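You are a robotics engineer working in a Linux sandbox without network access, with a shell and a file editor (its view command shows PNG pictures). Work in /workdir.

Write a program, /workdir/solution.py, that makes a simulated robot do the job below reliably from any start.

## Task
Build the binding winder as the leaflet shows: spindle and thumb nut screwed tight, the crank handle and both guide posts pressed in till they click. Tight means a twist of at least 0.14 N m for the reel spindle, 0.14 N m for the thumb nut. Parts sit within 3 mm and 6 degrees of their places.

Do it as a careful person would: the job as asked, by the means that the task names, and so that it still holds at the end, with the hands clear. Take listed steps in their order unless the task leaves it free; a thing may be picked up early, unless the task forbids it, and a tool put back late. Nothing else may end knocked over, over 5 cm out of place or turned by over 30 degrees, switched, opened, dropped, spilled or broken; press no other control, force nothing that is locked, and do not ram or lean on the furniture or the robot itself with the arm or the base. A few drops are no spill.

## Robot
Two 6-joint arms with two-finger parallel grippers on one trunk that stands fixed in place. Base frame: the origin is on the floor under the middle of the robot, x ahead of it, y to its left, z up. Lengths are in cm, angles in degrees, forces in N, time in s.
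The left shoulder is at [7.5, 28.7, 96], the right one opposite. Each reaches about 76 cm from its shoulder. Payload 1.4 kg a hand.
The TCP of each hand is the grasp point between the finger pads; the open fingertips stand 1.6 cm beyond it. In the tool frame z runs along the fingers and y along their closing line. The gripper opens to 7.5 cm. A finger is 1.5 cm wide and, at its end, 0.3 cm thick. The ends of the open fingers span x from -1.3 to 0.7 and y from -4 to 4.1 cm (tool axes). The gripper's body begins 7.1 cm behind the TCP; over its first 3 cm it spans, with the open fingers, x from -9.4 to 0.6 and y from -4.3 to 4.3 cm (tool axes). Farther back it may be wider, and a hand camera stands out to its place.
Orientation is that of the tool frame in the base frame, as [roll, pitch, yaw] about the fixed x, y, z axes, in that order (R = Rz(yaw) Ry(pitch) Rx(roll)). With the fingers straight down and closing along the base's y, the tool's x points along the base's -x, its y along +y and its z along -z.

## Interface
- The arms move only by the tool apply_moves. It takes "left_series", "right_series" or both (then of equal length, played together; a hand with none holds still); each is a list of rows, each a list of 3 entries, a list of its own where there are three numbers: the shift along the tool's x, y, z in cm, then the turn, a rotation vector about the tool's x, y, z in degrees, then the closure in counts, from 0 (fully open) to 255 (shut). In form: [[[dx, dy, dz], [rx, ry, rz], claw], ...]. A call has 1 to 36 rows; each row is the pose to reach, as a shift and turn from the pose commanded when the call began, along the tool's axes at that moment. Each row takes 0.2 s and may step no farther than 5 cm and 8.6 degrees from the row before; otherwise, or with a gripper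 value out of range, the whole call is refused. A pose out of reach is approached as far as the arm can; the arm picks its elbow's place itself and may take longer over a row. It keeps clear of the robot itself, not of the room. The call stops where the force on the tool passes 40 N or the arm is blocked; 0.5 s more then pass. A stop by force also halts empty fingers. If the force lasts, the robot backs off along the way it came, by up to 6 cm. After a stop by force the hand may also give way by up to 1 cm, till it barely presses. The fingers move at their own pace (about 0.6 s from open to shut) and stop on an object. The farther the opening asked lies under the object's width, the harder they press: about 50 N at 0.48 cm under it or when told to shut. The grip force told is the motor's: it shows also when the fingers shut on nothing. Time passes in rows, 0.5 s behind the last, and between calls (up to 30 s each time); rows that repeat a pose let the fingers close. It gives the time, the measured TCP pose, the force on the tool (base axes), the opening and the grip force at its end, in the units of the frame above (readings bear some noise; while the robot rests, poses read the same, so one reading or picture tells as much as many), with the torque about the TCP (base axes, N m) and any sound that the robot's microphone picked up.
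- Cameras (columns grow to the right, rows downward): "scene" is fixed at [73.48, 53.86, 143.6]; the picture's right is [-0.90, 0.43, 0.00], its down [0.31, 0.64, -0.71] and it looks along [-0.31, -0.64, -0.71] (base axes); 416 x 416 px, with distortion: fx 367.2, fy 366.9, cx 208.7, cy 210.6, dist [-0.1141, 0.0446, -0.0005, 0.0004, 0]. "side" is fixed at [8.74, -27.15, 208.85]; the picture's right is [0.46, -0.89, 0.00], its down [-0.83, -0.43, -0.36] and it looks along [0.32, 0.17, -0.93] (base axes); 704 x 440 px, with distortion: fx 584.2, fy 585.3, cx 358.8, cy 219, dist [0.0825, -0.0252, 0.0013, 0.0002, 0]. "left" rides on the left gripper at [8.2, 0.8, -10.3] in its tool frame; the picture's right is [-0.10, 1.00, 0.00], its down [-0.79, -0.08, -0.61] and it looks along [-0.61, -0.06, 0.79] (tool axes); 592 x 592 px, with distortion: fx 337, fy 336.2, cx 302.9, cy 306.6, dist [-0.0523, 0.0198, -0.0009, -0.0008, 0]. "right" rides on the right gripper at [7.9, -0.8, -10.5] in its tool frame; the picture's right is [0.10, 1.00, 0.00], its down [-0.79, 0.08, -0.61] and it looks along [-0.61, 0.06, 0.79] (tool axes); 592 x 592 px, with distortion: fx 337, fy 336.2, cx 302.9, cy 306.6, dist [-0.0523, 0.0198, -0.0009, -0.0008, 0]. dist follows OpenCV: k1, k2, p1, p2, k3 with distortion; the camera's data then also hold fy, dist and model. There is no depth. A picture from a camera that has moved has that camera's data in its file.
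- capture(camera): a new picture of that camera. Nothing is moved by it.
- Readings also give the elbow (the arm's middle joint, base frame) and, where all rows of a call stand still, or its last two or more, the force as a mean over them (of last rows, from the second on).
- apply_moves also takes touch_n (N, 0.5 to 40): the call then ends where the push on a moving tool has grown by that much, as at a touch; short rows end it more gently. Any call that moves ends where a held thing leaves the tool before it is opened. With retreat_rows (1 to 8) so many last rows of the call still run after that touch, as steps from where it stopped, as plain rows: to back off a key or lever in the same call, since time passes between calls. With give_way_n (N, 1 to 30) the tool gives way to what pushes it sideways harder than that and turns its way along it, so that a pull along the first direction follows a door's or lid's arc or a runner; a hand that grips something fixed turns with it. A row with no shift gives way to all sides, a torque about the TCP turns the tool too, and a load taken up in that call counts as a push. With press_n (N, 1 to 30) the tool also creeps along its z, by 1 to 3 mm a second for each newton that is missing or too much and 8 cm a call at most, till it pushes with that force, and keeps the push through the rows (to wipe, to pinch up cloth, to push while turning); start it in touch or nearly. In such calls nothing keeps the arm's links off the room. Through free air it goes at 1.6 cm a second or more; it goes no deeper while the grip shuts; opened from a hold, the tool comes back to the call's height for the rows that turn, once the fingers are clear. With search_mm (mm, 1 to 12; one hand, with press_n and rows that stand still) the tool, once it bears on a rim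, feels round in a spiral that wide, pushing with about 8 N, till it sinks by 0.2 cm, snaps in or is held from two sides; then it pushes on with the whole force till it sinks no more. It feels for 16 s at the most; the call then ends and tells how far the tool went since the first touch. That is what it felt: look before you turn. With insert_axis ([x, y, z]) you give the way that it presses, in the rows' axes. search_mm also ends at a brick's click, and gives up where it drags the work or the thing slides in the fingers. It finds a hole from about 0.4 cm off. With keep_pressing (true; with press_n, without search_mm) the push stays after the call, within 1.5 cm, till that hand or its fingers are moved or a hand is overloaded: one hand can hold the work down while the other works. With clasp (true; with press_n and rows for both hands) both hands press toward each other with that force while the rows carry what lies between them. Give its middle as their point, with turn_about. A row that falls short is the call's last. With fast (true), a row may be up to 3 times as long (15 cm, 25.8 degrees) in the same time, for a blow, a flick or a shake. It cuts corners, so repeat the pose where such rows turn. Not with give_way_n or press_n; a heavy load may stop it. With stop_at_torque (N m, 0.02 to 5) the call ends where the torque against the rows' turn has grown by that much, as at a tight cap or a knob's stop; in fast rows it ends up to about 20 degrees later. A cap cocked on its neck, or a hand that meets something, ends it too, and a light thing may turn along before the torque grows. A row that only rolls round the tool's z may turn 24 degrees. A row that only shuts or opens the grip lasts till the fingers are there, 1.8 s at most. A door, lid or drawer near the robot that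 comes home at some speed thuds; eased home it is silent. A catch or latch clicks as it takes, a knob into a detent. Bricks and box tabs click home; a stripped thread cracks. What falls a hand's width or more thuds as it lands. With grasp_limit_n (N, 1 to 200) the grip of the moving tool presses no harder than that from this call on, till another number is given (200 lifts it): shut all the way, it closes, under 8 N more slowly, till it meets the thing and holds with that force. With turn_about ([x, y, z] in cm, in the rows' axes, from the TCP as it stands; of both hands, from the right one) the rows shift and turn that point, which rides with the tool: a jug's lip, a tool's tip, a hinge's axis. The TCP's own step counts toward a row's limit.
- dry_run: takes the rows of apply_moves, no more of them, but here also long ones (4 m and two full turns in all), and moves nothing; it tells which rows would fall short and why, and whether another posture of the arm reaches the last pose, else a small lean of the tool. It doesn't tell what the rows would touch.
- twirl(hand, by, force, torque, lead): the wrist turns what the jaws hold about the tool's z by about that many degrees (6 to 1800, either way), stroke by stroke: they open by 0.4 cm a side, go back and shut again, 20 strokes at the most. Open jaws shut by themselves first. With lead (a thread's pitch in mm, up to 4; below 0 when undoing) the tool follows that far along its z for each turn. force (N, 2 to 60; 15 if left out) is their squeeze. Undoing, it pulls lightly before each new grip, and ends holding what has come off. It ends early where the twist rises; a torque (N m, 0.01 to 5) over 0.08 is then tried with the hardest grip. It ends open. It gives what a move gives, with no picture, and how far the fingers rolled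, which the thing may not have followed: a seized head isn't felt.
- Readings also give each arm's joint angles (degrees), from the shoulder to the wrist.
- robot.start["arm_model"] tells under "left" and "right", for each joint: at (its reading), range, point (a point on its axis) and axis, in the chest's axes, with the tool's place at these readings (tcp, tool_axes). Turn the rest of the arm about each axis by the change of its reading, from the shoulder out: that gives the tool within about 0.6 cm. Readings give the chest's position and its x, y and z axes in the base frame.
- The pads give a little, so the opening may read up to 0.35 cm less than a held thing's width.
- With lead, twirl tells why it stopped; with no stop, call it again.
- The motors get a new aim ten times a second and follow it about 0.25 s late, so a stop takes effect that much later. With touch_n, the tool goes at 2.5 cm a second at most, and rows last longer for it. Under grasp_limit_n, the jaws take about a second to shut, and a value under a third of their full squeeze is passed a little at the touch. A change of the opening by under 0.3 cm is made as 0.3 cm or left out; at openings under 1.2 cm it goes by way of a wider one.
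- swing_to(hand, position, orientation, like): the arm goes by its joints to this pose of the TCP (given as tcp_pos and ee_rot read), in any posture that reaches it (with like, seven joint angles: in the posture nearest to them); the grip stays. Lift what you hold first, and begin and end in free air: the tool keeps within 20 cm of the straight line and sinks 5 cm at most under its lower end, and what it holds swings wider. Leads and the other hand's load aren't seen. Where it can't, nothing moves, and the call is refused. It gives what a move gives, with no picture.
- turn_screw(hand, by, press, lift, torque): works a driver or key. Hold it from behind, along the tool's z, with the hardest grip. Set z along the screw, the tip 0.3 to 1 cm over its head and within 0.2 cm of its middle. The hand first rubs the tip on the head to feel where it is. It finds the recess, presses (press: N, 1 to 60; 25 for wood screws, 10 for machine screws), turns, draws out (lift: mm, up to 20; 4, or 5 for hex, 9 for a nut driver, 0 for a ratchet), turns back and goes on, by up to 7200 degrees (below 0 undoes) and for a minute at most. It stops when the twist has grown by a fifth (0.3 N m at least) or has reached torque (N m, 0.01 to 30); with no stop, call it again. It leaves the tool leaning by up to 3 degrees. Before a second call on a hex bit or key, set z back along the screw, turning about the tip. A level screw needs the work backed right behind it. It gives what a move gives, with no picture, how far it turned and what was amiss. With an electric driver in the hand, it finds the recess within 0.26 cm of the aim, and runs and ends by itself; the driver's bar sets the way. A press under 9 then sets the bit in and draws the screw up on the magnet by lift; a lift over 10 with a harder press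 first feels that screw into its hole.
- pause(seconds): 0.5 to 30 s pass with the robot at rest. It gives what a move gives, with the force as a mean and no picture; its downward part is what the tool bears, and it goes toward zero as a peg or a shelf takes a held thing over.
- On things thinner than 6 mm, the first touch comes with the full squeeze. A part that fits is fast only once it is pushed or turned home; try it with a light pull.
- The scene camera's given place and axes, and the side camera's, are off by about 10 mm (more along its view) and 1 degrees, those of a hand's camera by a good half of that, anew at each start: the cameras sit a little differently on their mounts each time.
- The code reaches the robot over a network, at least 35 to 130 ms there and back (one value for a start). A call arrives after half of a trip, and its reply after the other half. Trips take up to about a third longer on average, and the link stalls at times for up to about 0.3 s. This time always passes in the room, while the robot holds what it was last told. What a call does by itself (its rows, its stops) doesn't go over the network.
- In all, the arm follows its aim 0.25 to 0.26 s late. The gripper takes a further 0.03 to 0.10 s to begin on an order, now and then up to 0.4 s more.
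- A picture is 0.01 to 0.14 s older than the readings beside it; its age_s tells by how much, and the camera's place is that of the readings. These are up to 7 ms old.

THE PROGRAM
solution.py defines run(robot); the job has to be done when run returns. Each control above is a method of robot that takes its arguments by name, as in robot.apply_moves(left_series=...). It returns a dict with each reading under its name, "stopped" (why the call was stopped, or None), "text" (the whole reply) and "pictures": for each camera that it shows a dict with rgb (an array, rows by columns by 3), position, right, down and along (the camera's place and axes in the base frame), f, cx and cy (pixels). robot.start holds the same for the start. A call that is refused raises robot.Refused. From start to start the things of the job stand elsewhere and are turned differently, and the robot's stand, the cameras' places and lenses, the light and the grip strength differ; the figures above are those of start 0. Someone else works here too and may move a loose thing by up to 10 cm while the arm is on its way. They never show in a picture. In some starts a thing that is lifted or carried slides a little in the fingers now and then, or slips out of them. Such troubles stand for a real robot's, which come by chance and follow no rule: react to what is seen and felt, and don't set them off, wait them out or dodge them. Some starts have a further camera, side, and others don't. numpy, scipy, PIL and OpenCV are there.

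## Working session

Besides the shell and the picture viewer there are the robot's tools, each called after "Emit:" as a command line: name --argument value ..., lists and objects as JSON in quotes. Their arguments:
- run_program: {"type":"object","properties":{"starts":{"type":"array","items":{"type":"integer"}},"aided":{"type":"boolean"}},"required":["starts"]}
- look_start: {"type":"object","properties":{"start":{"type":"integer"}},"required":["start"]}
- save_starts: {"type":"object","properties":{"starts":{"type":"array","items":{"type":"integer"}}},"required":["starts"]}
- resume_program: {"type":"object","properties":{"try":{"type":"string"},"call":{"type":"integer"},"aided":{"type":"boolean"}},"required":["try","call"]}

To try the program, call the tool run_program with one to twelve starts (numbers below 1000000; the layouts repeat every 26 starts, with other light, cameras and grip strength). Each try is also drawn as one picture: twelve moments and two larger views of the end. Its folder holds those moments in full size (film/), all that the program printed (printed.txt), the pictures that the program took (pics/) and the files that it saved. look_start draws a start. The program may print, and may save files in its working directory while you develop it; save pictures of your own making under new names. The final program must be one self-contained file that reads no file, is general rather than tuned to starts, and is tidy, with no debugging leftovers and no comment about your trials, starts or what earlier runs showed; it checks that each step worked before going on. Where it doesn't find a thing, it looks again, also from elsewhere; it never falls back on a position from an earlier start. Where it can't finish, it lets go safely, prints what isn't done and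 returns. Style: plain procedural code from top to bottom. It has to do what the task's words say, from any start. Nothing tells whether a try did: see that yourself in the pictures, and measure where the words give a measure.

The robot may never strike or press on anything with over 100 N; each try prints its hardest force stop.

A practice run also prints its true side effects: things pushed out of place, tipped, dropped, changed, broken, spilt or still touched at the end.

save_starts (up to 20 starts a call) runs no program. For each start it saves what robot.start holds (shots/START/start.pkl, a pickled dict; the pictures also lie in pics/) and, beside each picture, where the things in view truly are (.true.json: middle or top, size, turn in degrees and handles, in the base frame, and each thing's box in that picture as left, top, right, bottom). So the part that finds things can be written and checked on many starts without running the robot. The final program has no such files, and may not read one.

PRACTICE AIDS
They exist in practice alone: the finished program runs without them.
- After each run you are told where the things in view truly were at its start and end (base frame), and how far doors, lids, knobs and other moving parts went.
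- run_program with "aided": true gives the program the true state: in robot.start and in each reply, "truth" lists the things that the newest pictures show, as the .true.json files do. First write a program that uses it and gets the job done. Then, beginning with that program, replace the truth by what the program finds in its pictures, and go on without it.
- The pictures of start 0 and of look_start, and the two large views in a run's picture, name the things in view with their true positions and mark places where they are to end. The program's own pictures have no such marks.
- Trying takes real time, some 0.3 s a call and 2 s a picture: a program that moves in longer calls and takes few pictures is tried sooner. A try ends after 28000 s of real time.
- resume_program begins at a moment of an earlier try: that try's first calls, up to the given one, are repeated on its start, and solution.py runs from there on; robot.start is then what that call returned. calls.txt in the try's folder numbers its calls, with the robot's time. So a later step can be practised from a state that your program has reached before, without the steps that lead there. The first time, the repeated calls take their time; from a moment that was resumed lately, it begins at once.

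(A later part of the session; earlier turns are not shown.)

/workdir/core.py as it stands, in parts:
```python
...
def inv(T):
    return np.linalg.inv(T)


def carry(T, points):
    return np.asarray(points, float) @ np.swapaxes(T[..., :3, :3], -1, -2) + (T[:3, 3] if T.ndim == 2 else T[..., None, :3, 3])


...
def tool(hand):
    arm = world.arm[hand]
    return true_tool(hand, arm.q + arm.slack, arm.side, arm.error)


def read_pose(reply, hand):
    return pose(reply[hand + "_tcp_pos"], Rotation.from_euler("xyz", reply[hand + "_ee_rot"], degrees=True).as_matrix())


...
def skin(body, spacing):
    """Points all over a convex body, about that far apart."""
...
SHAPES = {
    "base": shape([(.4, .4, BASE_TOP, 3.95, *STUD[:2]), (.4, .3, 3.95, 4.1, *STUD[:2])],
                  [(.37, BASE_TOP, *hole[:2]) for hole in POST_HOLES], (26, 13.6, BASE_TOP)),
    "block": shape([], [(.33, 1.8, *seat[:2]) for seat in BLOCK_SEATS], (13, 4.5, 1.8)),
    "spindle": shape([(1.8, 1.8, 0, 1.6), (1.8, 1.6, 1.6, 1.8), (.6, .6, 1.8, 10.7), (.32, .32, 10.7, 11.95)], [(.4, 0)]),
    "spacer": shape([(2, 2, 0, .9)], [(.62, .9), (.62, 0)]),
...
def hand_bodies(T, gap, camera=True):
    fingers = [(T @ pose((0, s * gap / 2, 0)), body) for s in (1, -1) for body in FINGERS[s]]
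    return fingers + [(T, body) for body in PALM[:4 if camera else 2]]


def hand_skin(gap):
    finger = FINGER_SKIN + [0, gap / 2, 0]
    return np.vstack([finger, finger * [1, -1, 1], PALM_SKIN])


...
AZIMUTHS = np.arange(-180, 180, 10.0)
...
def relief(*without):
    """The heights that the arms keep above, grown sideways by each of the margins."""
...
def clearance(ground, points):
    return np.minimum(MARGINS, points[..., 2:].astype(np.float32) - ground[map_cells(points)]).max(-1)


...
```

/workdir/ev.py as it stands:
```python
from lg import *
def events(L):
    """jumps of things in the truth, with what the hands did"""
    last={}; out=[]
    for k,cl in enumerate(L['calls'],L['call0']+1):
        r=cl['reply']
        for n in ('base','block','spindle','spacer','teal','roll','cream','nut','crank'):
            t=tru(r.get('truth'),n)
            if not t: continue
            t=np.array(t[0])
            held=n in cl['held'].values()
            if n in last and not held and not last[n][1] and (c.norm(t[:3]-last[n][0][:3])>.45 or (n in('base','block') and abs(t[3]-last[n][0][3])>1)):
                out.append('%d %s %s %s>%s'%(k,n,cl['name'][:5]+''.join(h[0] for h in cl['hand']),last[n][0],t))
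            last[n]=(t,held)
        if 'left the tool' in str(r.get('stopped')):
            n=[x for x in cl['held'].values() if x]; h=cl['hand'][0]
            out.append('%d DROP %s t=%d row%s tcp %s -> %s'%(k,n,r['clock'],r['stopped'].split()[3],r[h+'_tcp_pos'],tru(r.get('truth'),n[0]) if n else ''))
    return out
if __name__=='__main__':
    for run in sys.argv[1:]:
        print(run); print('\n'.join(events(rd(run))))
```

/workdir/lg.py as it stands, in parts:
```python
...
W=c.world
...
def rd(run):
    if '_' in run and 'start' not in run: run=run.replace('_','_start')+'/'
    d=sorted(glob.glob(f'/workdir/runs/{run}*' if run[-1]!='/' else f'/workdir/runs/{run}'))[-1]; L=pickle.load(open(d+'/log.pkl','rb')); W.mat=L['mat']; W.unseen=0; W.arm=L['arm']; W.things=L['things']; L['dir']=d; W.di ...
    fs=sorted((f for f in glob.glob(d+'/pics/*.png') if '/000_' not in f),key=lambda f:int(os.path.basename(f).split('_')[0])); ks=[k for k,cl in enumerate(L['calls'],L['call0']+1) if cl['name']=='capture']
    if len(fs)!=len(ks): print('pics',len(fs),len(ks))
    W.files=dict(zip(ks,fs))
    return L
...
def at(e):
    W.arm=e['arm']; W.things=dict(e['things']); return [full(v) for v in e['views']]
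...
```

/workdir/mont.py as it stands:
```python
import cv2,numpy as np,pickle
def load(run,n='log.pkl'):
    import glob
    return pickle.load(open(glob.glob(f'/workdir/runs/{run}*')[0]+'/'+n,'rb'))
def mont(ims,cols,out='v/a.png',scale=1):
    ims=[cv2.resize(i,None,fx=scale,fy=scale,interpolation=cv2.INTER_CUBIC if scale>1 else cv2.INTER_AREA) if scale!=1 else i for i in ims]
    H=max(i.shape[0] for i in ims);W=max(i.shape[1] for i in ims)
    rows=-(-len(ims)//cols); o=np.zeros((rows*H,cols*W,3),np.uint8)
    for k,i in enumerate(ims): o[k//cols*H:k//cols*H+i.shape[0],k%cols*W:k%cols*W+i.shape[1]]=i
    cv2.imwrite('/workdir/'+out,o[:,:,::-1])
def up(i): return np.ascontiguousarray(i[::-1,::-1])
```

```bash
cd /workdir; python3 lg.py 027_3 t 0 110 guess,base | cut -c1-200; python3 lg.py 027_3 c 50 78 spindle base
```

```text
44 survey
44 find_in base .84
44 find_in block .81
44 find_in teal .78
44 find_in cream .82
44 find_in roll .95
44 find_in spacer .95
44 find_in nut .83
44 find_in spindle .60
44 find_in crank .63
48 confirm spindle .61 [-.72 -.03 1.77 .02 .02 -.03] T(68.0 -5.4 75.5 -21 98)
48 plan spindle right 70.00 4.00 2.00 True 9.85
51 approach spindle .59 True [-.03 -. .06 -.04 .04 -.01] T(68.0 -5.4 75.5 -21 98)
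54 at spindle 2 [.06 .18 -.69 -.11 .02 -.11]
57 sight spindle .38 .48 [-.22 -9.07 .48 -.26 .11 .44] 1.11 T(65.5 -5.5 78.9 -18 97)
59 sight spindle .30 .30 [.1 -.65 -.17 . -.03 .03] 1.12 T(56.7 2.5 83.8 152 0)
63 sight spindle .29 .29 [-.21 -3.07 .36 -.15 .07 .28] 1.12 T(57.2 2.6 83.8 151 0)
75 TROUBLE spindle the right hand does not get to its place T(57.8 2.8 83.9 150 1)
82 confirm base .85 [-.02 .01 -.68 -.17 -.16 .] T(57.2 7.1 76.3 -90 0)
85 sight spindle .36 .36 [-.15 4.3 .24 .21 . -.23] 1.11 T(57.2 2.6 83.8 152 0)
89 sight spindle .22 .22 [.01 1.76 -.03 .2 -.02 -.18] 1.12 T(57.4 2.7 83.8 152 0)
94 STOP right stopped in row 3 (right hand): the arm was blocked; the commanded pose is now the measured one 1.12
96 STOP right stopped in row 5 (right hand): the arm was blocked; the commanded pose is now the measured one 1.12
98 STOP right stopped in row 5 (right hand): the arm was blocked; the commanded pose is now the measured one 1.13
100 STOP right stopped in row 5 (right hand): the arm was blocked; the commanded pose is now the measured one 1.13
102 STOP right stopped in row 5 (right hand): the arm was blocked; the commanded pose is now the measured one 1.13
104 STOP right stopped in row 5 (right hand): the arm was blocked; the commanded pose is now the measured one 1.13
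106 STOP right stopped in row 5 (right hand): the arm was blocked; the commanded pose is now the measured one 1.13
108 STOP right stopped in row 5 (right hand): the arm was blocked; the commanded pose is now the measured one 1.13
109 TROUBLE spindle the right hand does not get to its place T(57.7 2.9 83.8 152 0)
50 apply r 164.0 [65.56, -3.43, 81.55] 1.97   [(68.0, -5.4, 75.5, -21.0, 98)] [(56.7, 7.0, 76.3, -90.0, 0)]
51 captu None None     [(68.0, -5.4, 75.5, -21.0, 98)] [(56.7, 7.0, 76.3, -90.0, 0)]
52 apply r 168.2 [67.48, -3.78, 77.04] 1.97   [(68.0, -5.4, 75.5, -21.0, 98)] [(56.7, 7.0, 76.3, -90.0, 0)]
53 apply r 169.3 [67.68, -3.62, 77.15] 1.97   [(68.0, -5.4, 75.5, -21.0, 98)] [(56.7, 7.0, 76.3, -90.0, 0)]
54 apply r 170.5 [67.48, -3.5, 76.77] 1.97   [(68.0, -5.4, 75.5, -21.0, 98)] [(56.7, 7.0, 76.3, -90.0, 0)]
55 apply r 172.3 [67.56, -3.44, 76.79] 1.11   [(68.0, -5.4, 75.5, -21.0, 97)] [(56.7, 7.0, 76.3, -90.0, 0)]
56 apply r 175.3 [65.13, -3.56, 80.42] 1.11   [(65.4, -5.5, 78.9, -18.0, 97)] [(56.7, 7.0, 76.3, -90.0, 0)]
57 captu None None     [(65.5, -5.5, 78.9, -18.0, 97)] [(56.7, 7.0, 76.3, -90.0, 0)]
58 apply r 183.4 [56.54, 2.67, 87.35] 1.12   [(56.7, 2.5, 83.8, 152.0, 0)] [(56.7, 7.0, 76.3, -90.0, 0)]
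59 captu None None     [(56.7, 2.5, 83.8, 152.0, 0)] [(56.7, 7.0, 76.3, -90.0, 0)]
60 apply r 186.2 [56.81, 2.87, 87.26] 1.12   [(57.1, 2.6, 83.8, 151.0, 0)] [(57.0, 7.1, 76.3, -89.0, 0)]
61 captu None None     [(57.1, 2.6, 83.8, 151.0, 0)] [(57.0, 7.1, 76.3, -89.0, 0)]
62 apply l 193.1 [47.76, 13.95, 97.63] 7.5   [(57.2, 2.6, 83.8, 151.0, 0)] [(57.1, 7.1, 76.3, -89.0, 0)]
63 captu None None     [(57.2, 2.6, 83.8, 151.0, 0)] [(57.1, 7.1, 76.3, -89.0, 0)]
64 apply r 194.7 [56.9, 2.81, 87.17] 1.12   [(57.2, 2.6, 83.8, 151.0, 0)] [(57.1, 7.1, 76.3, -89.0, 0)]
65 apply r 195.9 [56.98, 2.75, 87.14] 1.12   [(57.2, 2.6, 83.8, 151.0, 0)] [(57.1, 7.1, 76.3, -89.0, 0)]
66 apply r 197.0 [57.08, 2.67, 87.12] 1.12   [(57.3, 2.6, 83.8, 151.0, 0)] [(57.2, 7.1, 76.3, -89.0, 0)]
67 apply r 198.2 [57.06, 2.72, 87.09] 1.12   [(57.3, 2.6, 83.8, 151.0, 0)] [(57.2, 7.1, 76.4, -89.0, 0)]
68 apply r 199.4 [57.19, 2.84, 87.09] 1.12   [(57.5, 2.7, 83.8, 151.0, 0)] [(57.3, 7.2, 76.3, -89.0, 0)]
69 apply r 200.6 [57.36, 2.9, 87.09] 1.12   [(57.6, 2.8, 83.8, 151.0, 0)] [(57.5, 7.3, 76.3, -89.0, 0)]
70 apply r 201.7 [57.29, 3.0, 87.09] 1.12   [(57.6, 2.8, 83.8, 151.0, 0)] [(57.5, 7.3, 76.4, -89.0, 0)]
71 apply r 202.9 [57.27, 3.04, 87.07] 1.12   [(57.6, 2.8, 83.8, 151.0, 0)] [(57.5, 7.3, 76.4, -89.0, 0)]
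72 apply r 204.1 [57.29, 3.02, 87.06] 1.12   [(57.6, 2.8, 83.8, 151.0, 0)] [(57.5, 7.3, 76.4, -89.0, 0)]
73 apply r 205.2 [57.4, 2.94, 87.05] 1.12   [(57.6, 2.8, 83.8, 151.0, 0)] [(57.5, 7.3, 76.4, -89.0, 0)]
74 apply r 206.4 [57.53, 2.89, 87.08] 1.12   [(57.7, 2.8, 83.9, 151.0, 1)] [(57.5, 7.3, 76.4, -89.0, 0)]
75 apply r 207.6 [57.59, 2.9, 87.07] 1.12   [(57.8, 2.8, 83.9, 150.0, 1)] [(57.6, 7.3, 76.4, -89.0, 1)]
76 swing l 208.4 [47.89, 13.87, 97.71] 7.5   [(57.8, 2.8, 83.9, 150.0, 1)] [(57.6, 7.3, 76.4, -89.0, 1)]
77 apply l 210.4 [47.96, 13.9, 100.09] 7.5   [(57.8, 2.8, 83.9, 150.0, 1)] [(57.6, 7.3, 76.4, -88.0, 1)]
78 swing r 211.2 [57.69, 2.95, 87.44] 1.12   [(57.8, 2.8, 83.9, 150.0, 1)] [(57.6, 7.3, 76.4, -88.0, 1)]
```

View /workdir/runs/027_start3/film.png

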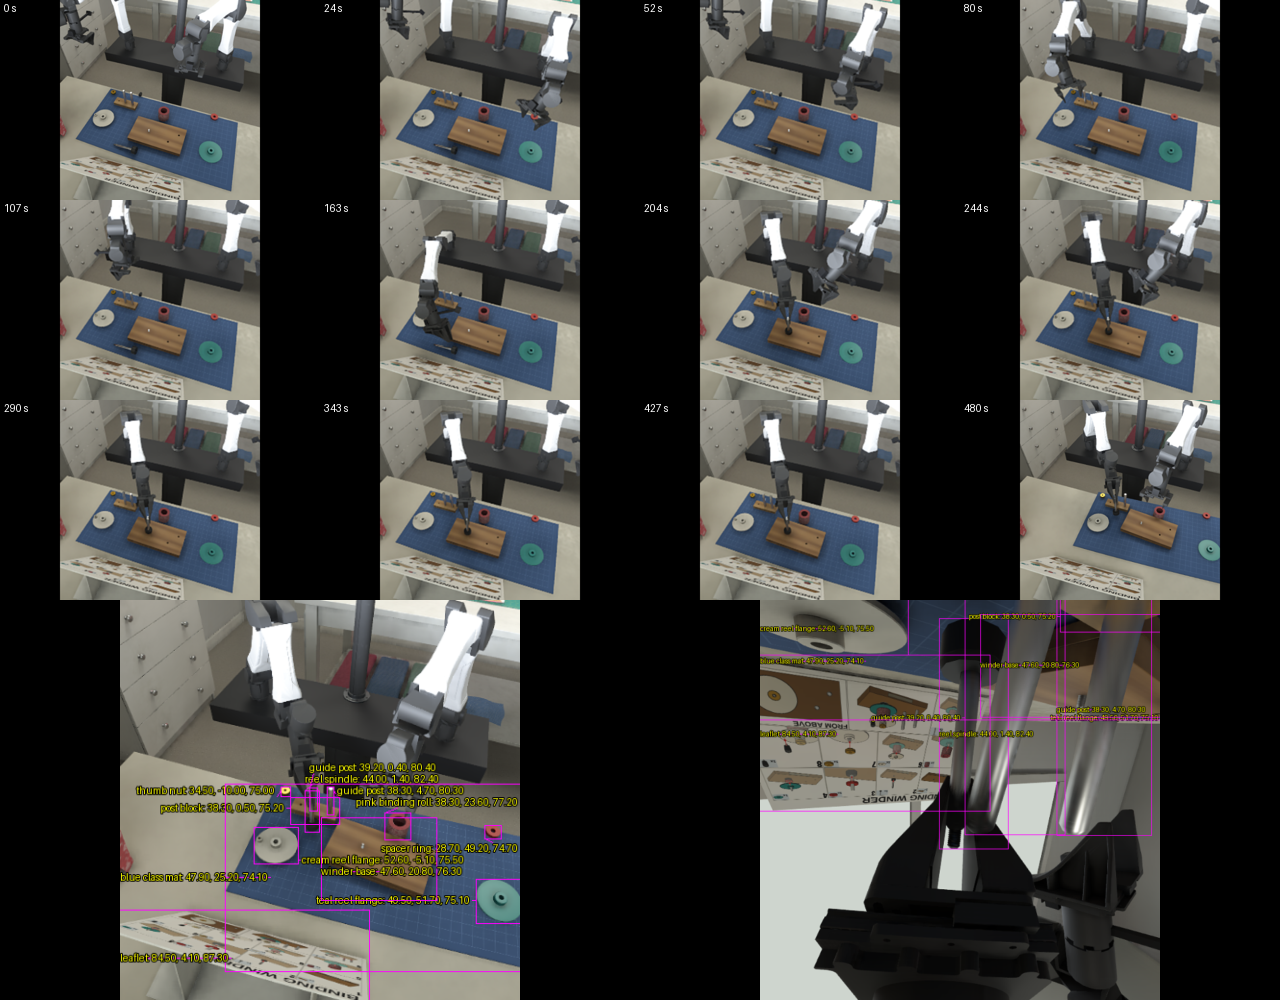

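```bash
cd /workdir; python3 lg.py 027_3 p 48,51,57,59,63 4 0 400
```

```text
(no output)
```

View /workdir/v/a.png

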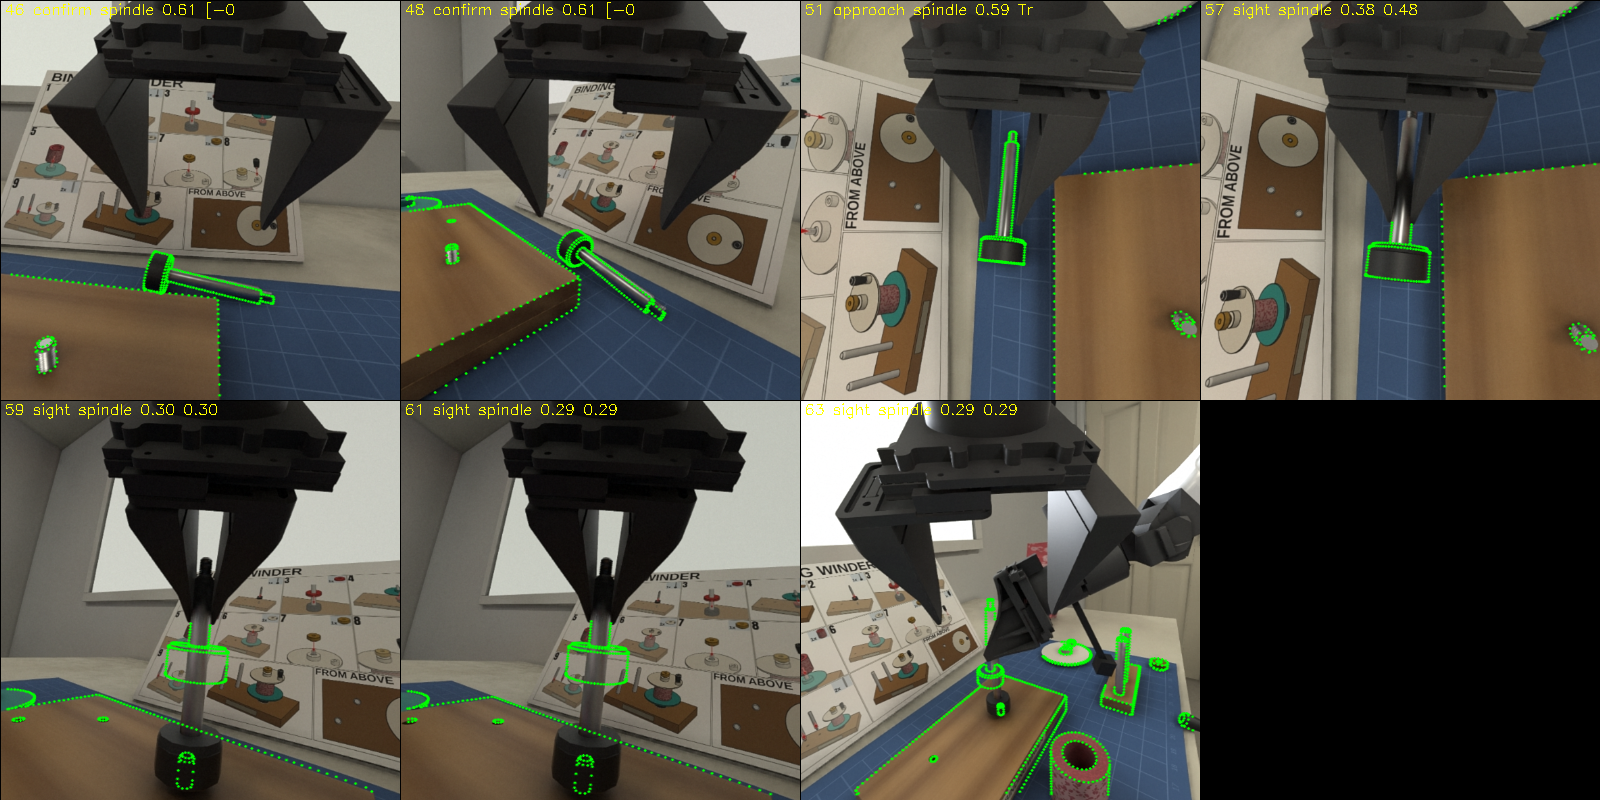

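```bash
cd /workdir; python3 lg.py 027_13 t 44 60 guess,base,find_in | cut -c1-170; echo; python3 lg.py 027_15 t 44 86 guess,base,find_in | cut -c1-170; echo; python3 lg.py 027_0 t 330 362 guess,base,carrier | cut -c1-170;  python3 lg.py 027_0 t 520 800 guess,base,carrier | cut -c1-170
```

```text
46 survey
50 confirm spindle .64 [.61 -.43 -1.21 .09 .06 -.05] T(58.3 -17.1 75.4 42 98)
50 plan spindle right 115.00 4.00 2.80 False 10.02
51 TROUBLE spindle no free way for the right arm T(58.3 -17.1 75.4 42 98)
53 confirm base .88 [-.02 -. .03 -.02 . .01] T(46.7 12.0 76.3 -90 0)
57 confirm spindle .63 [-.06 .06 -.17 -.02 .04 .02] T(58.3 -17.1 75.4 42 98)
57 plan spindle right 115.00 4.00 2.80 False 10.01
58 TROUBLE spindle no free way for the right arm T(58.3 -17.1 75.4 42 98)
60 confirm base .87 [-.03 .01 -. -. . .01] T(46.7 12.0 76.3 -90 0)

44 survey
48 confirm spindle .57 [.69 -.32 -.49 -.03 -.04 -.01] T(29.9 -13.9 75.1 -176 102)
48 plan spindle right 75.00 4.00 2.80 True 2.26
50 approach spindle .61 True [-.01 .07 .68 .01 .01 -.] T(29.9 -13.9 75.1 -176 102)
52 at spindle 1 [.19 -.14 .37 . .11 .04]
55 sight spindle .54 .54 [.13 -.33 -.46 -.01 -.07 .03] 1.12 T(30.3 -13.5 81.4 -176 102)
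58 sight spindle .64 .64 [-. -.21 .01 -.01 -.05 .01] 1.12 T(51.4 2.4 86.2 -170 1)
62 sight spindle .61 .61 [-. -.15 -. .02 -. -.03] 1.12 T(51.6 2.4 85.2 -170 1)
64 home spindle 2 [.07 1.68 .48] T(51.8 2.6 84.7 -170 1)
65 rim spindle 1.35 .10 [.07 1.22 .24] [-4.9 -3.3 4.6] T(51.7 2.5 84.3 -170 1)
66 rim spindle 1.35 .20 [.14 .82 .13] [3.3 3.6 -2.3] T(51.6 2.4 83.8 -169 0)
73 inspect spindle .76 [.04 .84 .48] T(51.6 2.4 83.8 -168 0)
73 strokes spindle left 40.00 1.20 140.00 -2610.21 T(51.6 2.4 83.8 -168 0)
75 TROUBLE spindle no free way for the left arm T(51.6 2.4 83.8 -168 0)
80 confirm base .89 [-.03 .01 . -.01 -.01 .01] T(51.6 6.9 76.3 -90 0)
84 inspect spindle .83 [.06 .81 .67] T(51.6 2.4 83.8 -168 0)
84 strokes spindle left 40.00 1.20 140.00 -2523.79 T(51.6 2.4 83.8 -168 0)
85 TROUBLE spindle no free way for the left arm T(51.6 2.4 83.8 -168 0)

332 inspect cream .72 [.09 .02 .2] T(56.4 -7.5 86.5 -91 0)
332 socket 1.13
332 DONE cream T(56.4 -7.5 86.5 -91 0)
334 confirm nut .85 [. -. -. .03 -.03 .] T(48.7 -21.5 75.0 -66 0)
334 plan nut right 32.50 1.11 4.55 True 2.85
337 approach nut .85 True [.02 -.03 -. .02 . .] T(48.7 -21.5 75.0 -66 0)
350 TROUBLE nut the right hand does not get to its place T(48.7 -21.5 75.0 -66 0)
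355 confirm base .72 [.01 .01 .78 .13 .01 -.] T(56.5 -3.0 76.3 -91 0)
357 confirm nut .87 [. -. -. .01 . .] T(48.7 -21.5 75.0 -66 0)
357 plan nut right 32.50 1.11 4.55 True 2.86
359 approach nut .87 True [.04 -.03 . .01 .01 .] T(48.7 -21.5 75.0 -66 0)
362 STOP right stopped in row 3 (right hand): the arm was blocked (hand on something outside); the commanded pose is now the measured 
522 stroke nut -125.48 .32 T(56.4 -7.6 88.6 -47 0)
527 stroke nut -125.48 .23 T(56.4 -7.6 88.6 -50 0)
532 stroke nut -125.48 .27 T(56.4 -7.6 88.6 -50 0)
538 inspect nut .96 [.03 .03 .22] T(56.4 -7.6 88.6 -50 0)
538 strokes nut right 35.00 2.95 30.00 -24 T(56.4 -7.6 88.6 -50 0)
541 approach nut .83 True [-.01 .01 -. .03 .04 .01] T(56.4 -7.6 88.6 -50 0)
552 firm nut -4 .10 .21 T(56.4 -7.6 88.6 -53 0)
553 firm nut -8 .03 .33 T(56.4 -7.6 88.6 -56 0)
559 inspect nut .90 [.02 .03 .19] T(56.4 -7.6 88.6 -56 0)
559 DONE nut T(56.4 -7.6 88.6 -56 0)
563 confirm crank .70 [.04 -.09 .09 .07 .02 -.02] T(58.5 -24.5 75.2 -58 84)
563 plan crank right -75.00 2.40 3.40 False 11.52
566 approach crank .67 True [. -. -. -. -.01 .] T(58.5 -24.5 75.2 -58 84)
567 at crank 0 [-.38 -.23 .19 .04 -.08 -.03]
570 sight crank .68 .68 [.04 -1.14 .14 -.07 -.06 -.02] 1.72 T(58.7 -24.5 77.6 -52 84)
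572 sight crank .72 .72 [-.01 -.35 -.02 -.04 -.01 .02] 1.72 T(41.4 -0.5 77.9 2 83)
573 down crank .30 [.13 -.22 -.07 -.14 -.1 -.04] T(41.2 -0.8 75.2 4 82)
579 confirm crank .70 [.31 .77 .34 .03 -.01 -.01] T(41.2 -0.8 75.1 -1 84)
579 plan crank left 80.00 2.40 3.40 True 1.77
583 approach crank .83 True [.01 -.01 .01 -.06 -.04 .] T(41.2 -0.8 75.1 -1 84)
585 at crank 1 [-.35 -.01 .05 .05 -.08 .06]
588 sight crank .69 .69 [.01 1.25 -.06 .01 -.08 -.07] 1.72 T(41.5 -1.1 78.3 0 84)
591 sight crank .69 .69 [-.01 1.8 .07 .04 . -.06] 1.72 T(56.3 -12.4 91.5 157 2)
595 sight crank .73 .73 [.01 .19 -.05 -.07 -.01 .08] 1.72 T(56.3 -12.2 89.7 157 3)
596 home crank 1 [.04 1.02 .77] T(56.2 -12.2 89.4 157 3)
598 sight crank .53 .53 [. -.54 -.03 .2 -.01 -.06] 1.72 T(56.3 -12.2 89.3 157 5)
598 rim crank .72 .10 [.08 .69 1.6] [.1 .5 2.] T(56.3 -12.2 89.3 157 5)
600 sight crank .48 .48 [. -.28 -.01 -.06 . .01] 1.72 T(56.4 -12.2 89.1 157 4)
600 rim crank .72 .20 [.12 .55 .85] [-4.9 5.6 3.3] T(56.4 -12.2 89.1 157 4)
602 sight crank .48 .52 [-.01 -14.71 .03 -.34 .02 .25] 1.72 T(56.4 -12.2 89.1 157 3)
602 rim crank .72 .30 [.39 .86 15.2] [-3.5 5.8 3.7] T(56.4 -12.2 89.1 157 3)
604 sight crank .64 .64 [-.02 .69 .04 . .01 -.1] 1.72 T(56.3 -12.9 89.1 156 11)
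604 rim crank .72 None [.57 .81 .52] [-4.8 5.9 2.8] T(56.3 -12.9 89.1 156 11)
608 sight crank .41 .52 [.07 -3.13 -.16 .1 -.03 .33] 1.72 T(56.2 -12.4 89.3 157 11)
620 home crank -1 [.06 1.03 2.16] T(56.3 -12.2 89.5 156 12)
622 sight crank .79 .79 [-.01 -1.02 .02 -.12 .01 .06] 1.72 T(56.4 -12.4 89.2 156 13)
622 rim crank .72 .10 [.34 .87 2.22] [-.1 -.1 2.2] T(56.4 -12.4 89.2 156 13)
624 sight crank .71 .71 [-. -.35 . -.04 .01 -.03] 1.72 T(56.4 -12.5 89.1 156 14)
624 rim crank .72 .20 [.3 .72 1.42] [-5.7 6.4 2.3] T(56.4 -12.5 89.1 156 14)
626 sight crank .81 .84 [. -5.62 -. -.07 . .01] 1.72 T(56.5 -12.5 89.1 156 15)
626 rim crank .72 .30 [.37 .78 6.48] [-5. 7. 2.3] T(56.5 -12.5 89.1 156 15)
628 sight crank .58 .63 [-.01 -6.35 .02 -.2 . -.08] 1.72 T(56.6 -12.5 89.1 156 20)
628 rim crank .72 None [.41 .95 7.15] [-6.4 7.2 1.6] T(56.6 -12.5 89.1 156 20)
628 TROUBLE crank out of reach T(56.6 -12.5 89.1 156 20)
635 confirm base .75 [. -.02 .11 .13 .18 -.] T(56.4 -3.1 76.3 -91 0)
638 sight crank .33 .49 [.04 21.86 -.07 .55 -.02 -.27] 1.72 T(56.3 -12.1 90.6 118 28)
643 sight crank .63 .63 [.06 .94 -.22 .04 -.02 -.07] 1.72 T(56.5 -12.1 90.1 119 6)
645 home crank 2 [.04 .93 .62] T(56.6 -12.2 89.3 119 6)
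647 sight crank .86 .86 [-. .69 .01 -.07 .01 .03] 1.72 T(56.7 -12.2 88.8 119 4)
647 rim crank .72 .10 [.21 .47 .34] [-.1 -.2 2.5] T(56.7 -12.2 88.8 119 4)
649 sight crank .52 .58 [-. 5.78 . .51 -.02 -.15] 1.72 T(56.3 -12.3 88.7 118 4)
649 rim crank .72 .20 [.41 -.19 5.92] [5.3 -3.8 .1] T(56.3 -12.3 88.7 118 4)
650 press crank 17 [.32 -.22 5.84] T(56.3 -12.3 88.7 118 4)
651 press crank 22 [.25 -.24 6.04] T(56.3 -12.3 88.6 118 5)
652 STOP left stopped in row 15 (left hand): the arm was blocked (hand on something outside); the commanded pose is now the measured o
653 press crank 27 [.94 -.4 7.54] T(55.6 -12.2 88.5 117 6)
654 STOP left stopped in row 14 (left hand): the arm was blocked (hand on something outside); the commanded pose is now the measured o
655 press crank 32 snap [1.83 -.51 8.38] T(54.9 -12.0 88.3 115 4)
661 inspect crank .37 [. -12.31 .25] T(54.9 -11.9 88.5 114 0)
661 TROUBLE crank the crank does not sit in its place T(54.9 -11.9 88.5 114 0)
669 confirm base .70 [.02 -. -. .01 .01 .01] T(56.4 -3.1 76.3 -91 0)
673 inspect crank .37 [. -12.32 .25] T(54.9 -11.9 88.5 114 0)
675 confirm crank .21 [-. . -. .08 .09 .] T(54.9 -11.9 88.5 114 0)
675 find_in crank .73 T(54.9 -11.9 88.5 114 0)
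679 confirm crank .07 [21.12 29.3 -175.01 -3.47 2.71 .01] T(54.9 -11.9 88.5 114 0)
679 find_in crank .48 T(54.9 -11.9 88.5 114 0)
689 find_in crank .69 T(54.9 -11.9 88.5 114 0)
693 confirm crank .05 [-21.7 26.19 -174.32 3.3 2.93 .01] T(54.9 -11.9 88.5 114 0)
693 find_in crank .48 T(54.9 -11.9 88.5 114 0)
735 find_in crank 1.00 T(54.9 -11.9 88.5 114 0)
740 confirm crank .05 [49.61 4.57 8.2 -.1 1.42 -.] T(54.9 -11.9 88.5 114 0)
740 find_in crank .69 T(54.9 -11.9 88.5 114 0)
745 confirm crank .17 [49.53 17.02 8.02 -.68 1.78 .82] T(54.9 -11.9 88.5 114 0)
745 find_in crank .56 T(54.9 -11.9 88.5 114 0)
747 confirm crank .65 [-. -. . .07 .03 .] T(54.9 -11.9 88.5 114 0)
747 plan crank right 30.00 2.40 3.40 True .14
749 approach crank .65 True [.01 .01 -. . . .] T(54.9 -11.9 88.5 114 0)
754 at crank 4 [-.14 .21 .08 .02 .02 .07]
757 sight crank .72 .72 [-.06 .89 .03 .03 -.04 .] 1.72 T(55.0 -11.9 91.4 115 1)
759 sight crank .72 .72 [-.08 -.23 .05 . . .01] 1.72 T(56.2 -12.1 91.3 116 1)
763 sight crank .69 .69 [-.14 .59 .09 .09 -. -.13] 1.72 T(56.4 -12.3 90.1 116 1)
771 home crank 8 [.1 1.11 1.36] T(56.3 -12.3 89.5 116 1)
773 sight crank .83 .83 [. .03 -. -.02 -.01 -.04] 1.72 T(56.2 -12.4 88.5 116 1)
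773 rim crank .72 .10 [.05 .09 .16] [.8 -.8 1.] T(56.2 -12.4 88.5 116 1)
774 press crank 17 [.29 -.09 .56] T(55.9 -12.4 88.2 116 1)
775 press crank 22 [.35 -.13 .68] T(55.9 -12.4 88.2 116 1)
776 press crank 27 [.39 -.13 .81] T(55.8 -12.4 88.2 116 1)
777 press crank 32 [.47 -.15 1.04] T(55.7 -12.4 88.2 116 1)
783 inspect crank .54 [.05 -.32 .22] T(55.7 -12.4 88.4 116 0)
783 DONE crank T(55.7 -12.4 88.4 116 0)
785 confirm post1 .11 [-. -. -. .03 .03 .] T(42.0 -22.1 76.1 -59 102) T(38.6 -27.5 80.4 -107 14)
785 find_in post1 .43 T(42.0 -22.1 76.1 -59 102) T(38.6 -27.5 80.4 -107 14)
795 find_in post1 .43 T(42.0 -22.1 76.1 -59 102) T(38.6 -27.5 80.4 -107 14)
797 confirm post1 .08 [. . . -.02 .05 -.] T(42.0 -22.1 76.1 -59 102) T(38.6 -27.5 80.4 -107 14)
797 find_in post1 .43 T(42.0 -22.1 76.1 -59 102) T(38.6 -27.5 80.4 -107 14)
```

```bash
cd /workdir; cat > st.py <<'E'
from lg import *
from collections import defaultdict
S=defaultdict(list)
for r in sys.argv[2:]:
    L=rd(r)
    for e in L['log']:
        w=e['text'].replace('[',' ').replace(']',' ').split()
        if w[0]==sys.argv[1]:
            S[w[1].rstrip('12'),len(e['views'])].append((float(w[3 if w[0]=='sight' else 2]),r[4:],e['call']))
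for k in sorted(S):
    v=sorted(S[k]); print(k,len(v),'med %.2f'%v[len(v)//2][0],' '.join('%.2f(%s:%d)'%x for x in v[:6]))
E
R=$(for s in 0 1 2 7 10 11 12 15 16 17; do echo 027_$s; done); python3 st.py sight $R; echo; python3 st.py approach $R; echo; python3 st.py inspect $R
```

```text
('crank', 1) 58 med 0.72 0.48(0:600) 0.49(0:638) 0.52(0:602) 0.53(0:598) 0.56(16:564) 0.58(0:649)
('crank', 2) 13 med 0.73 0.52(0:608) 0.63(0:643) 0.63(16:556) 0.68(2:558) 0.69(0:763) 0.71(17:529)
('cream', 1) 18 med 0.76 0.65(12:291) 0.69(1:320) 0.71(2:308) 0.72(0:305) 0.72(12:293) 0.73(0:303)
('cream', 2) 9 med 0.76 0.72(16:334) 0.74(0:309) 0.74(10:361) 0.75(12:297) 0.76(11:309) 0.77(17:319)
('nut', 1) 31 med 0.82 0.56(12:343) 0.61(10:405) 0.65(11:353) 0.68(12:333) 0.69(0:398) 0.70(11:343)
('nut', 2) 9 med 0.73 0.66(12:338) 0.67(11:349) 0.67(17:361) 0.73(1:382) 0.73(10:400) 0.78(0:384)
('post', 1) 32 med 0.84 0.69(17:633) 0.70(1:580) 0.71(12:505) 0.72(1:582) 0.77(17:601) 0.78(16:616)
('post', 2) 16 med 0.85 0.72(17:637) 0.75(10:637) 0.77(11:523) 0.77(16:591) 0.78(11:550) 0.81(2:589)
('roll', 1) 18 med 0.86 0.72(11:269) 0.77(16:303) 0.78(11:267) 0.81(17:286) 0.82(16:305) 0.84(17:284)
('roll', 2) 9 med 0.87 0.77(11:273) 0.80(17:290) 0.84(12:269) 0.86(1:300) 0.87(16:309) 0.88(0:283)
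('spacer', 1) 18 med 0.86 0.74(17:222) 0.75(0:222) 0.75(7:205) 0.80(2:212) 0.82(0:224) 0.82(10:261)
('spacer', 2) 9 med 0.87 0.65(10:267) 0.72(7:211) 0.81(0:229) 0.86(16:256) 0.87(2:218) 0.90(11:218)
('spindle', 1) 28 med 0.64 0.41(1:79) 0.49(1:76) 0.53(11:77) 0.53(17:56) 0.54(0:74) 0.54(15:55)
('spindle', 2) 10 med 0.61 0.49(17:64) 0.51(2:63) 0.54(0:81) 0.57(11:83) 0.59(7:63) 0.61(15:62)
('teal', 1) 18 med 0.79 0.63(11:241) 0.63(16:278) 0.72(2:256) 0.73(11:239) 0.73(16:276) 0.74(10:299)
('teal', 2) 9 med 0.82 0.75(11:245) 0.78(16:282) 0.79(2:260) 0.80(17:263) 0.82(0:256) 0.82(10:303)

('crank', 1) 14 med 0.78 0.51(17:500) 0.58(17:516) 0.65(0:749) 0.67(0:566) 0.70(10:549) 0.75(11:485)
('cream', 1) 20 med 0.71 0.09(7:289) 0.59(16:350) 0.64(0:323) 0.65(2:328) 0.66(1:345) 0.67(10:374)
('nut', 1) 29 med 0.80 0.07(1:359) 0.54(16:405) 0.61(10:414) 0.62(0:410) 0.71(1:395) 0.71(17:476)
('post', 1) 16 med 0.77 0.69(10:626) 0.70(12:500) 0.70(16:608) 0.70(17:596) 0.71(2:608) 0.75(16:580)
('roll', 1) 9 med 0.87 0.77(10:321) 0.83(1:289) 0.84(17:279) 0.84(2:277) 0.87(16:299) 0.88(0:272)
('spacer', 1) 12 med 0.93 0.00(17:182) 0.00(17:194) 0.00(17:206) 0.77(10:257) 0.90(1:235) 0.91(17:216)
('spindle', 1) 32 med 0.65 0.41(10:70) 0.42(16:78) 0.43(1:71) 0.45(2:51) 0.48(0:69) 0.48(11:72)
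('teal', 1) 10 med 0.72 0.67(1:263) 0.68(11:234) 0.69(12:230) 0.69(2:234) 0.71(0:245) 0.72(7:237)

('crank', 2) 10 med 0.73 0.37(0:661) 0.37(0:673) 0.54(0:783) 0.70(17:542) 0.72(11:507) 0.73(1:539)
('cream', 2) 19 med 0.72 0.60(0:320) 0.63(16:347) 0.64(11:321) 0.65(16:363) 0.67(1:342) 0.67(17:332)
('nut', 2) 27 med 0.88 0.76(0:407) 0.79(12:351) 0.79(16:402) 0.81(2:364) 0.83(11:359) 0.83(17:376)
('post', 2) 16 med 0.82 0.69(7:559) 0.71(11:564) 0.72(11:535) 0.73(12:522) 0.74(10:677) 0.77(17:654)
('roll', 2) 9 med 0.96 0.90(10:344) 0.93(11:293) 0.93(7:284) 0.95(16:318) 0.96(17:303) 0.96(2:298)
('spacer', 2) 9 med 0.92 0.87(10:286) 0.90(11:229) 0.91(0:240) 0.92(17:241) 0.92(2:229) 0.94(1:258)
('spindle', 2) 31 med 0.76 0.69(10:251) 0.69(11:92) 0.70(7:72) 0.71(10:230) 0.72(11:179) 0.73(12:174)
('teal', 2) 9 med 0.76 0.73(10:316) 0.73(11:257) 0.73(12:252) 0.74(0:267) 0.76(17:274) 0.76(7:258)
```

```bash
cd /workdir; python3 ev.py 027_0 | head -20; python3 - <<'E'
from lg import *
L=rd('027_0')
for e in L['log']:
    if e['call'] in (337,) or e['text'].startswith('find_in') and e['call']<60:
        print(e['call'],e['text'][:40],{n:T[:3,3].round(1).tolist() for n,T in e['things'].items() if n[:4] in('post','bloc','nut')})
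print([x for x in L['calls'][336]['reply']['truth'] if 'post' in x['name']][:3])
E
python3 lg.py 027_0 c 334 351 post; python3 lg.py 027_0 p 334,337,355,357 4 0 400
```

```text
027_0
55 spindle applyr [ 68.8 -13.7  75.5 118.   97. ]>[ 69.1 -14.1  75.6 123.   96. ]
360 block applyr [ 43.1 -26.3  75.2 -89.    0. ]>[ 43.4 -26.3  75.7 -89.   14. ]
364 block applyr [ 43.4 -26.3  75.9 -88.   20. ]>[ 43.1 -26.3  75.5 -88.    8. ]
374 block applyr [ 42.7 -26.4  75.2 -87.    1. ]>[ 38.  -28.5  75.2 -74.    0. ]
44 find_in base 0.87 {}
44 find_in block 0.77 {}
44 find_in teal 0.78 {'block': [42.5, -26.0, 74.3], 'post1': [42.5, -26.0, 74.9], 'post2': [42.5, -21.8, 74.9]}
44 find_in cream 0.76 {'block': [42.5, -26.0, 74.3], 'post1': [42.5, -26.0, 74.9], 'post2': [42.5, -21.8, 74.9]}
44 find_in roll 0.98 {'block': [42.5, -26.0, 74.3], 'post1': [42.5, -26.0, 74.9], 'post2': [42.5, -21.8, 74.9]}
44 find_in spacer 0.95 {'block': [42.5, -26.0, 74.3], 'post1': [42.5, -26.0, 74.9], 'post2': [42.5, -21.8, 74.9]}
44 find_in nut 0.84 {'block': [42.5, -26.0, 74.3], 'post1': [42.5, -26.0, 74.9], 'post2': [42.5, -21.8, 74.9]}
44 find_in spindle 0.57 {'block': [42.5, -26.0, 74.3], 'post1': [42.5, -26.0, 74.9], 'post2': [42.5, -21.8, 74.9], 'nut': [48.0, -21.0, 74.3]}
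44 find_in crank 0.74 {'block': [42.5, -26.0, 74.3], 'post1': [42.5, -26.0, 74.9], 'post2': [42.5, -21.8, 74.9], 'nut': [48.0, -21.0, 74.3]}
337 approach nut 0.85 True [ 0.02 -0.03 -0.  {'block': [42.5, -26.0, 74.3], 'post1': [42.5, -26.0, 74.9], 'post2': [42.5, -21.8, 74.9], 'nut': [48.1, -21.0, 74.3]}
[{'name': 'guide post', 'centre': [43.2, -22.3, 80.3], 'size': [1.4, 1.4, 10.9], 'yaw': -90.0, 'tilt': 0, 'foot_top_z': [74.9, 85.8]}, {'name': 'guide post', 'centre': [43.2, -26.5, 80.3], 'size': [1.4, 1.4, 10.9], 'yaw': -90.0, 'tilt': 0, 'foot_top_z': [74.9, 85.8]}, {'name': 'post block', 'centre': [43.2, -26.5, 75.2], 'size': [13.0, 4.5, 1.8], 'yaw': -90.0, 'tilt': 0, 'foot_top_z': [74.3, 76.1]}]
334 captu None None     [(43.2, -22.3, 80.3, -90.0, 0), (43.2, -26.5, 80.3, -90.0, 0)]
335 apply l 932.7 [24.76, 46.96, 102.98] 7.5   [(43.2, -22.3, 80.3, -90.0, 0), (43.2, -26.5, 80.3, -90.0, 0)]
336 apply r 935.6 [48.26, -21.5, 83.69] 4.56   [(43.2, -22.3, 80.3, -90.0, 0), (43.2, -26.5, 80.3, -90.0, 0)]
337 captu None None     [(43.2, -22.3, 80.3, -90.0, 0), (43.2, -26.5, 80.3, -90.0, 0)]
338 apply r 939.5 [51.68, -20.6, 80.47] 4.56   [(44.4, -22.0, 80.4, -90.0, 15), (43.2, -26.5, 80.3, -90.0, 0)]
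339 apply r 940.6 [52.01, -20.5, 80.59] 4.56   [(44.5, -22.0, 80.3, -90.0, 16), (43.2, -26.5, 80.3, -90.0, 0)]
340 apply r 941.8 [52.17, -20.47, 80.72] 4.56   [(44.5, -22.0, 80.3, -90.0, 17), (43.2, -26.5, 80.3, -90.0, 0)]
341 apply r 943.0 [52.18, -20.42, 80.81] 4.56   [(44.5, -22.0, 80.3, -91.0, 17), (43.2, -26.5, 80.3, -90.0, 0)]
342 apply r 944.1 [52.17, -20.4, 80.85] 4.56   [(44.5, -22.0, 80.3, -91.0, 17), (43.2, -26.5, 80.3, -90.0, 0)]
343 apply r 945.3 [52.22, -20.37, 80.92] 4.56   [(44.5, -22.0, 80.3, -91.0, 17), (43.2, -26.5, 80.3, -90.0, 0)]
344 apply r 946.4 [52.19, -20.22, 80.94] 4.56   [(44.5, -22.0, 80.3, -91.0, 17), (43.2, -26.6, 80.3, -90.0, 0)]
345 apply r 947.7 [52.18, -20.23, 80.98] 4.56   [(44.4, -22.0, 80.3, -91.0, 17), (43.1, -26.6, 80.3, -90.0, 0)]
346 apply r 948.9 [52.22, -20.24, 81.01] 4.56   [(44.4, -22.0, 80.3, -91.0, 17), (43.1, -26.6, 80.3, -90.0, 0)]
347 apply r 950.0 [52.22, -20.2, 81.02] 4.56   [(44.4, -22.0, 80.3, -91.0, 17), (43.1, -26.6, 80.3, -90.0, 0)]
348 apply r 951.1 [52.18, -20.18, 80.99] 4.56   [(44.4, -22.0, 80.3, -92.0, 17), (43.1, -26.6, 80.3, -90.0, 0)]
349 apply r 952.6 [52.19, -20.33, 80.97] 4.56   [(44.4, -22.0, 80.3, -92.0, 17), (43.1, -26.6, 80.3, -90.0, 0)]
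350 apply r 953.8 [52.18, -20.26, 80.96] 4.56   [(44.4, -22.0, 80.3, -92.0, 17), (43.1, -26.6, 80.3, -90.0, 0)]
351 swing r 954.6 [52.64, -20.19, 81.54] 4.56   [(44.5, -22.0, 80.4, -92.0, 18), (43.2, -26.6, 80.4, -90.0, 2)]
```

View /workdir/v/a.png

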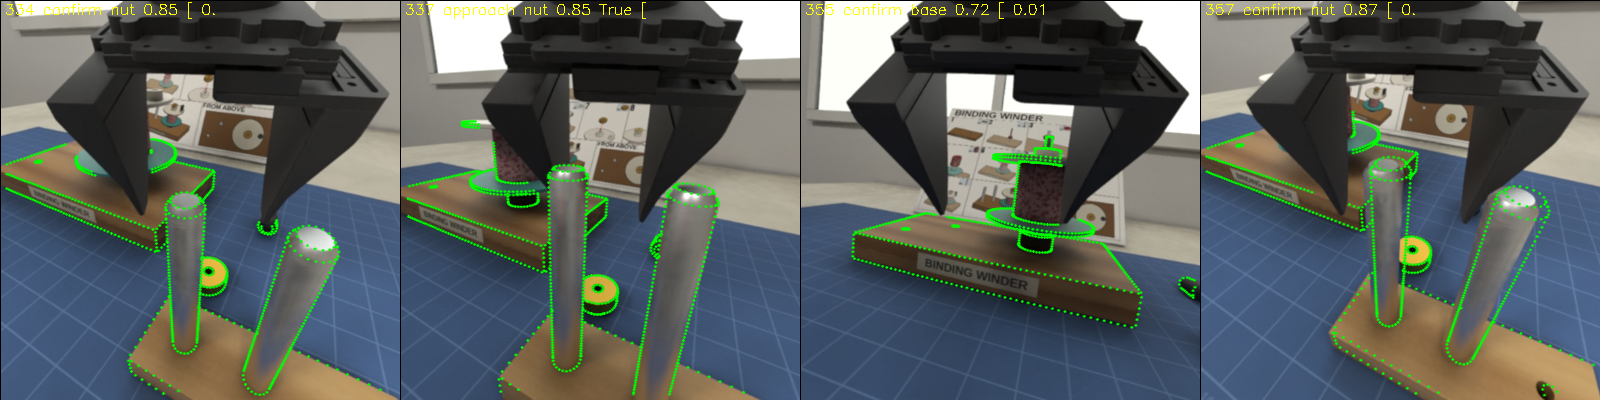

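```bash
cd /workdir; python3 - <<'E'
from lg import *
L=rd('027_0')
e=[e for e in L['log'] if e['call']==337][0]; at(e)
print(len(c.FINGER_SKIN),len(c.PALM_SKIN),len(c.hand_skin(3)))
h=W.arm['right'].hold; T0=c.tool('right'); N=W.things['nut']
k=np.argmax([np.trace((N@p)[:3,:3].T@T0[:3,:3]) for p in h.poses]); G=N@h.poses[k]
print(T0[:3,3],G[:3,3],h.pitch,c.AZIMUTHS[k])
g=c.relief('nut'); P=c.carry(G,c.hand_skin(h.opening)); cl=c.clearance(g,P); i=np.argsort(cl)[:5]; print(cl[i],c.hand_skin(h.opening)[i])
for n in('post1','post2'):
    pts=c.carry(W.things[n],c.skin(c.SHAPES['post'].bodies[1],.3))
    print(n,[round((c.carry(c.inv(T),pts)@b.planes[:,:3].T+b.planes[:,3]).max(1).min(),2) for T,b in c.hand_bodies(G,h.opening)], c.carry(c.inv(G),c.carry(W.things[n],[0,0,10.9])))
for k in (338,345):
    r=L['calls'][k-1]['reply']; T=c.read_pose(r,'right'); print(k,c.carry(c.inv(T),[[44.4+1.4,-22,80.4+5.2]]), r['right_force'])
E
```

```text
119 153 391
[ 47.46 -21.15  83.07] [ 47.56 -21.18  76.26] 32.5 20.0
[0.35 0.35 0.35 0.35 0.5 ] [[ 0.55 -2.58  1.55]
 [ 0.55 -2.28  1.55]
 [ 0.55  2.28  1.55]
 [ 0.55  2.58  1.55]
 [ 0.78  2.28 -5.55]]
post1 [np.float64(4.37), np.float64(4.94), np.float64(1.23), np.float64(4.89), np.float64(0.25), np.float64(2.01), np.float64(0.89), np.float64(4.03)] [  0.24  -2.79 -11.47]
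post2 [np.float64(0.67), np.float64(3.69), np.float64(2.74), np.float64(3.69), np.float64(-0.77), np.float64(0.28), np.float64(1.13), np.float64(5.22)] [ -0.96   1.15 -10.71]
338 [[ 0.9   0.35 -7.87]] [0.6, 1.2, 11.2]
345 [[ 0.89  0.12 -8.02]] [4.3, 0.7, 14.5]
```

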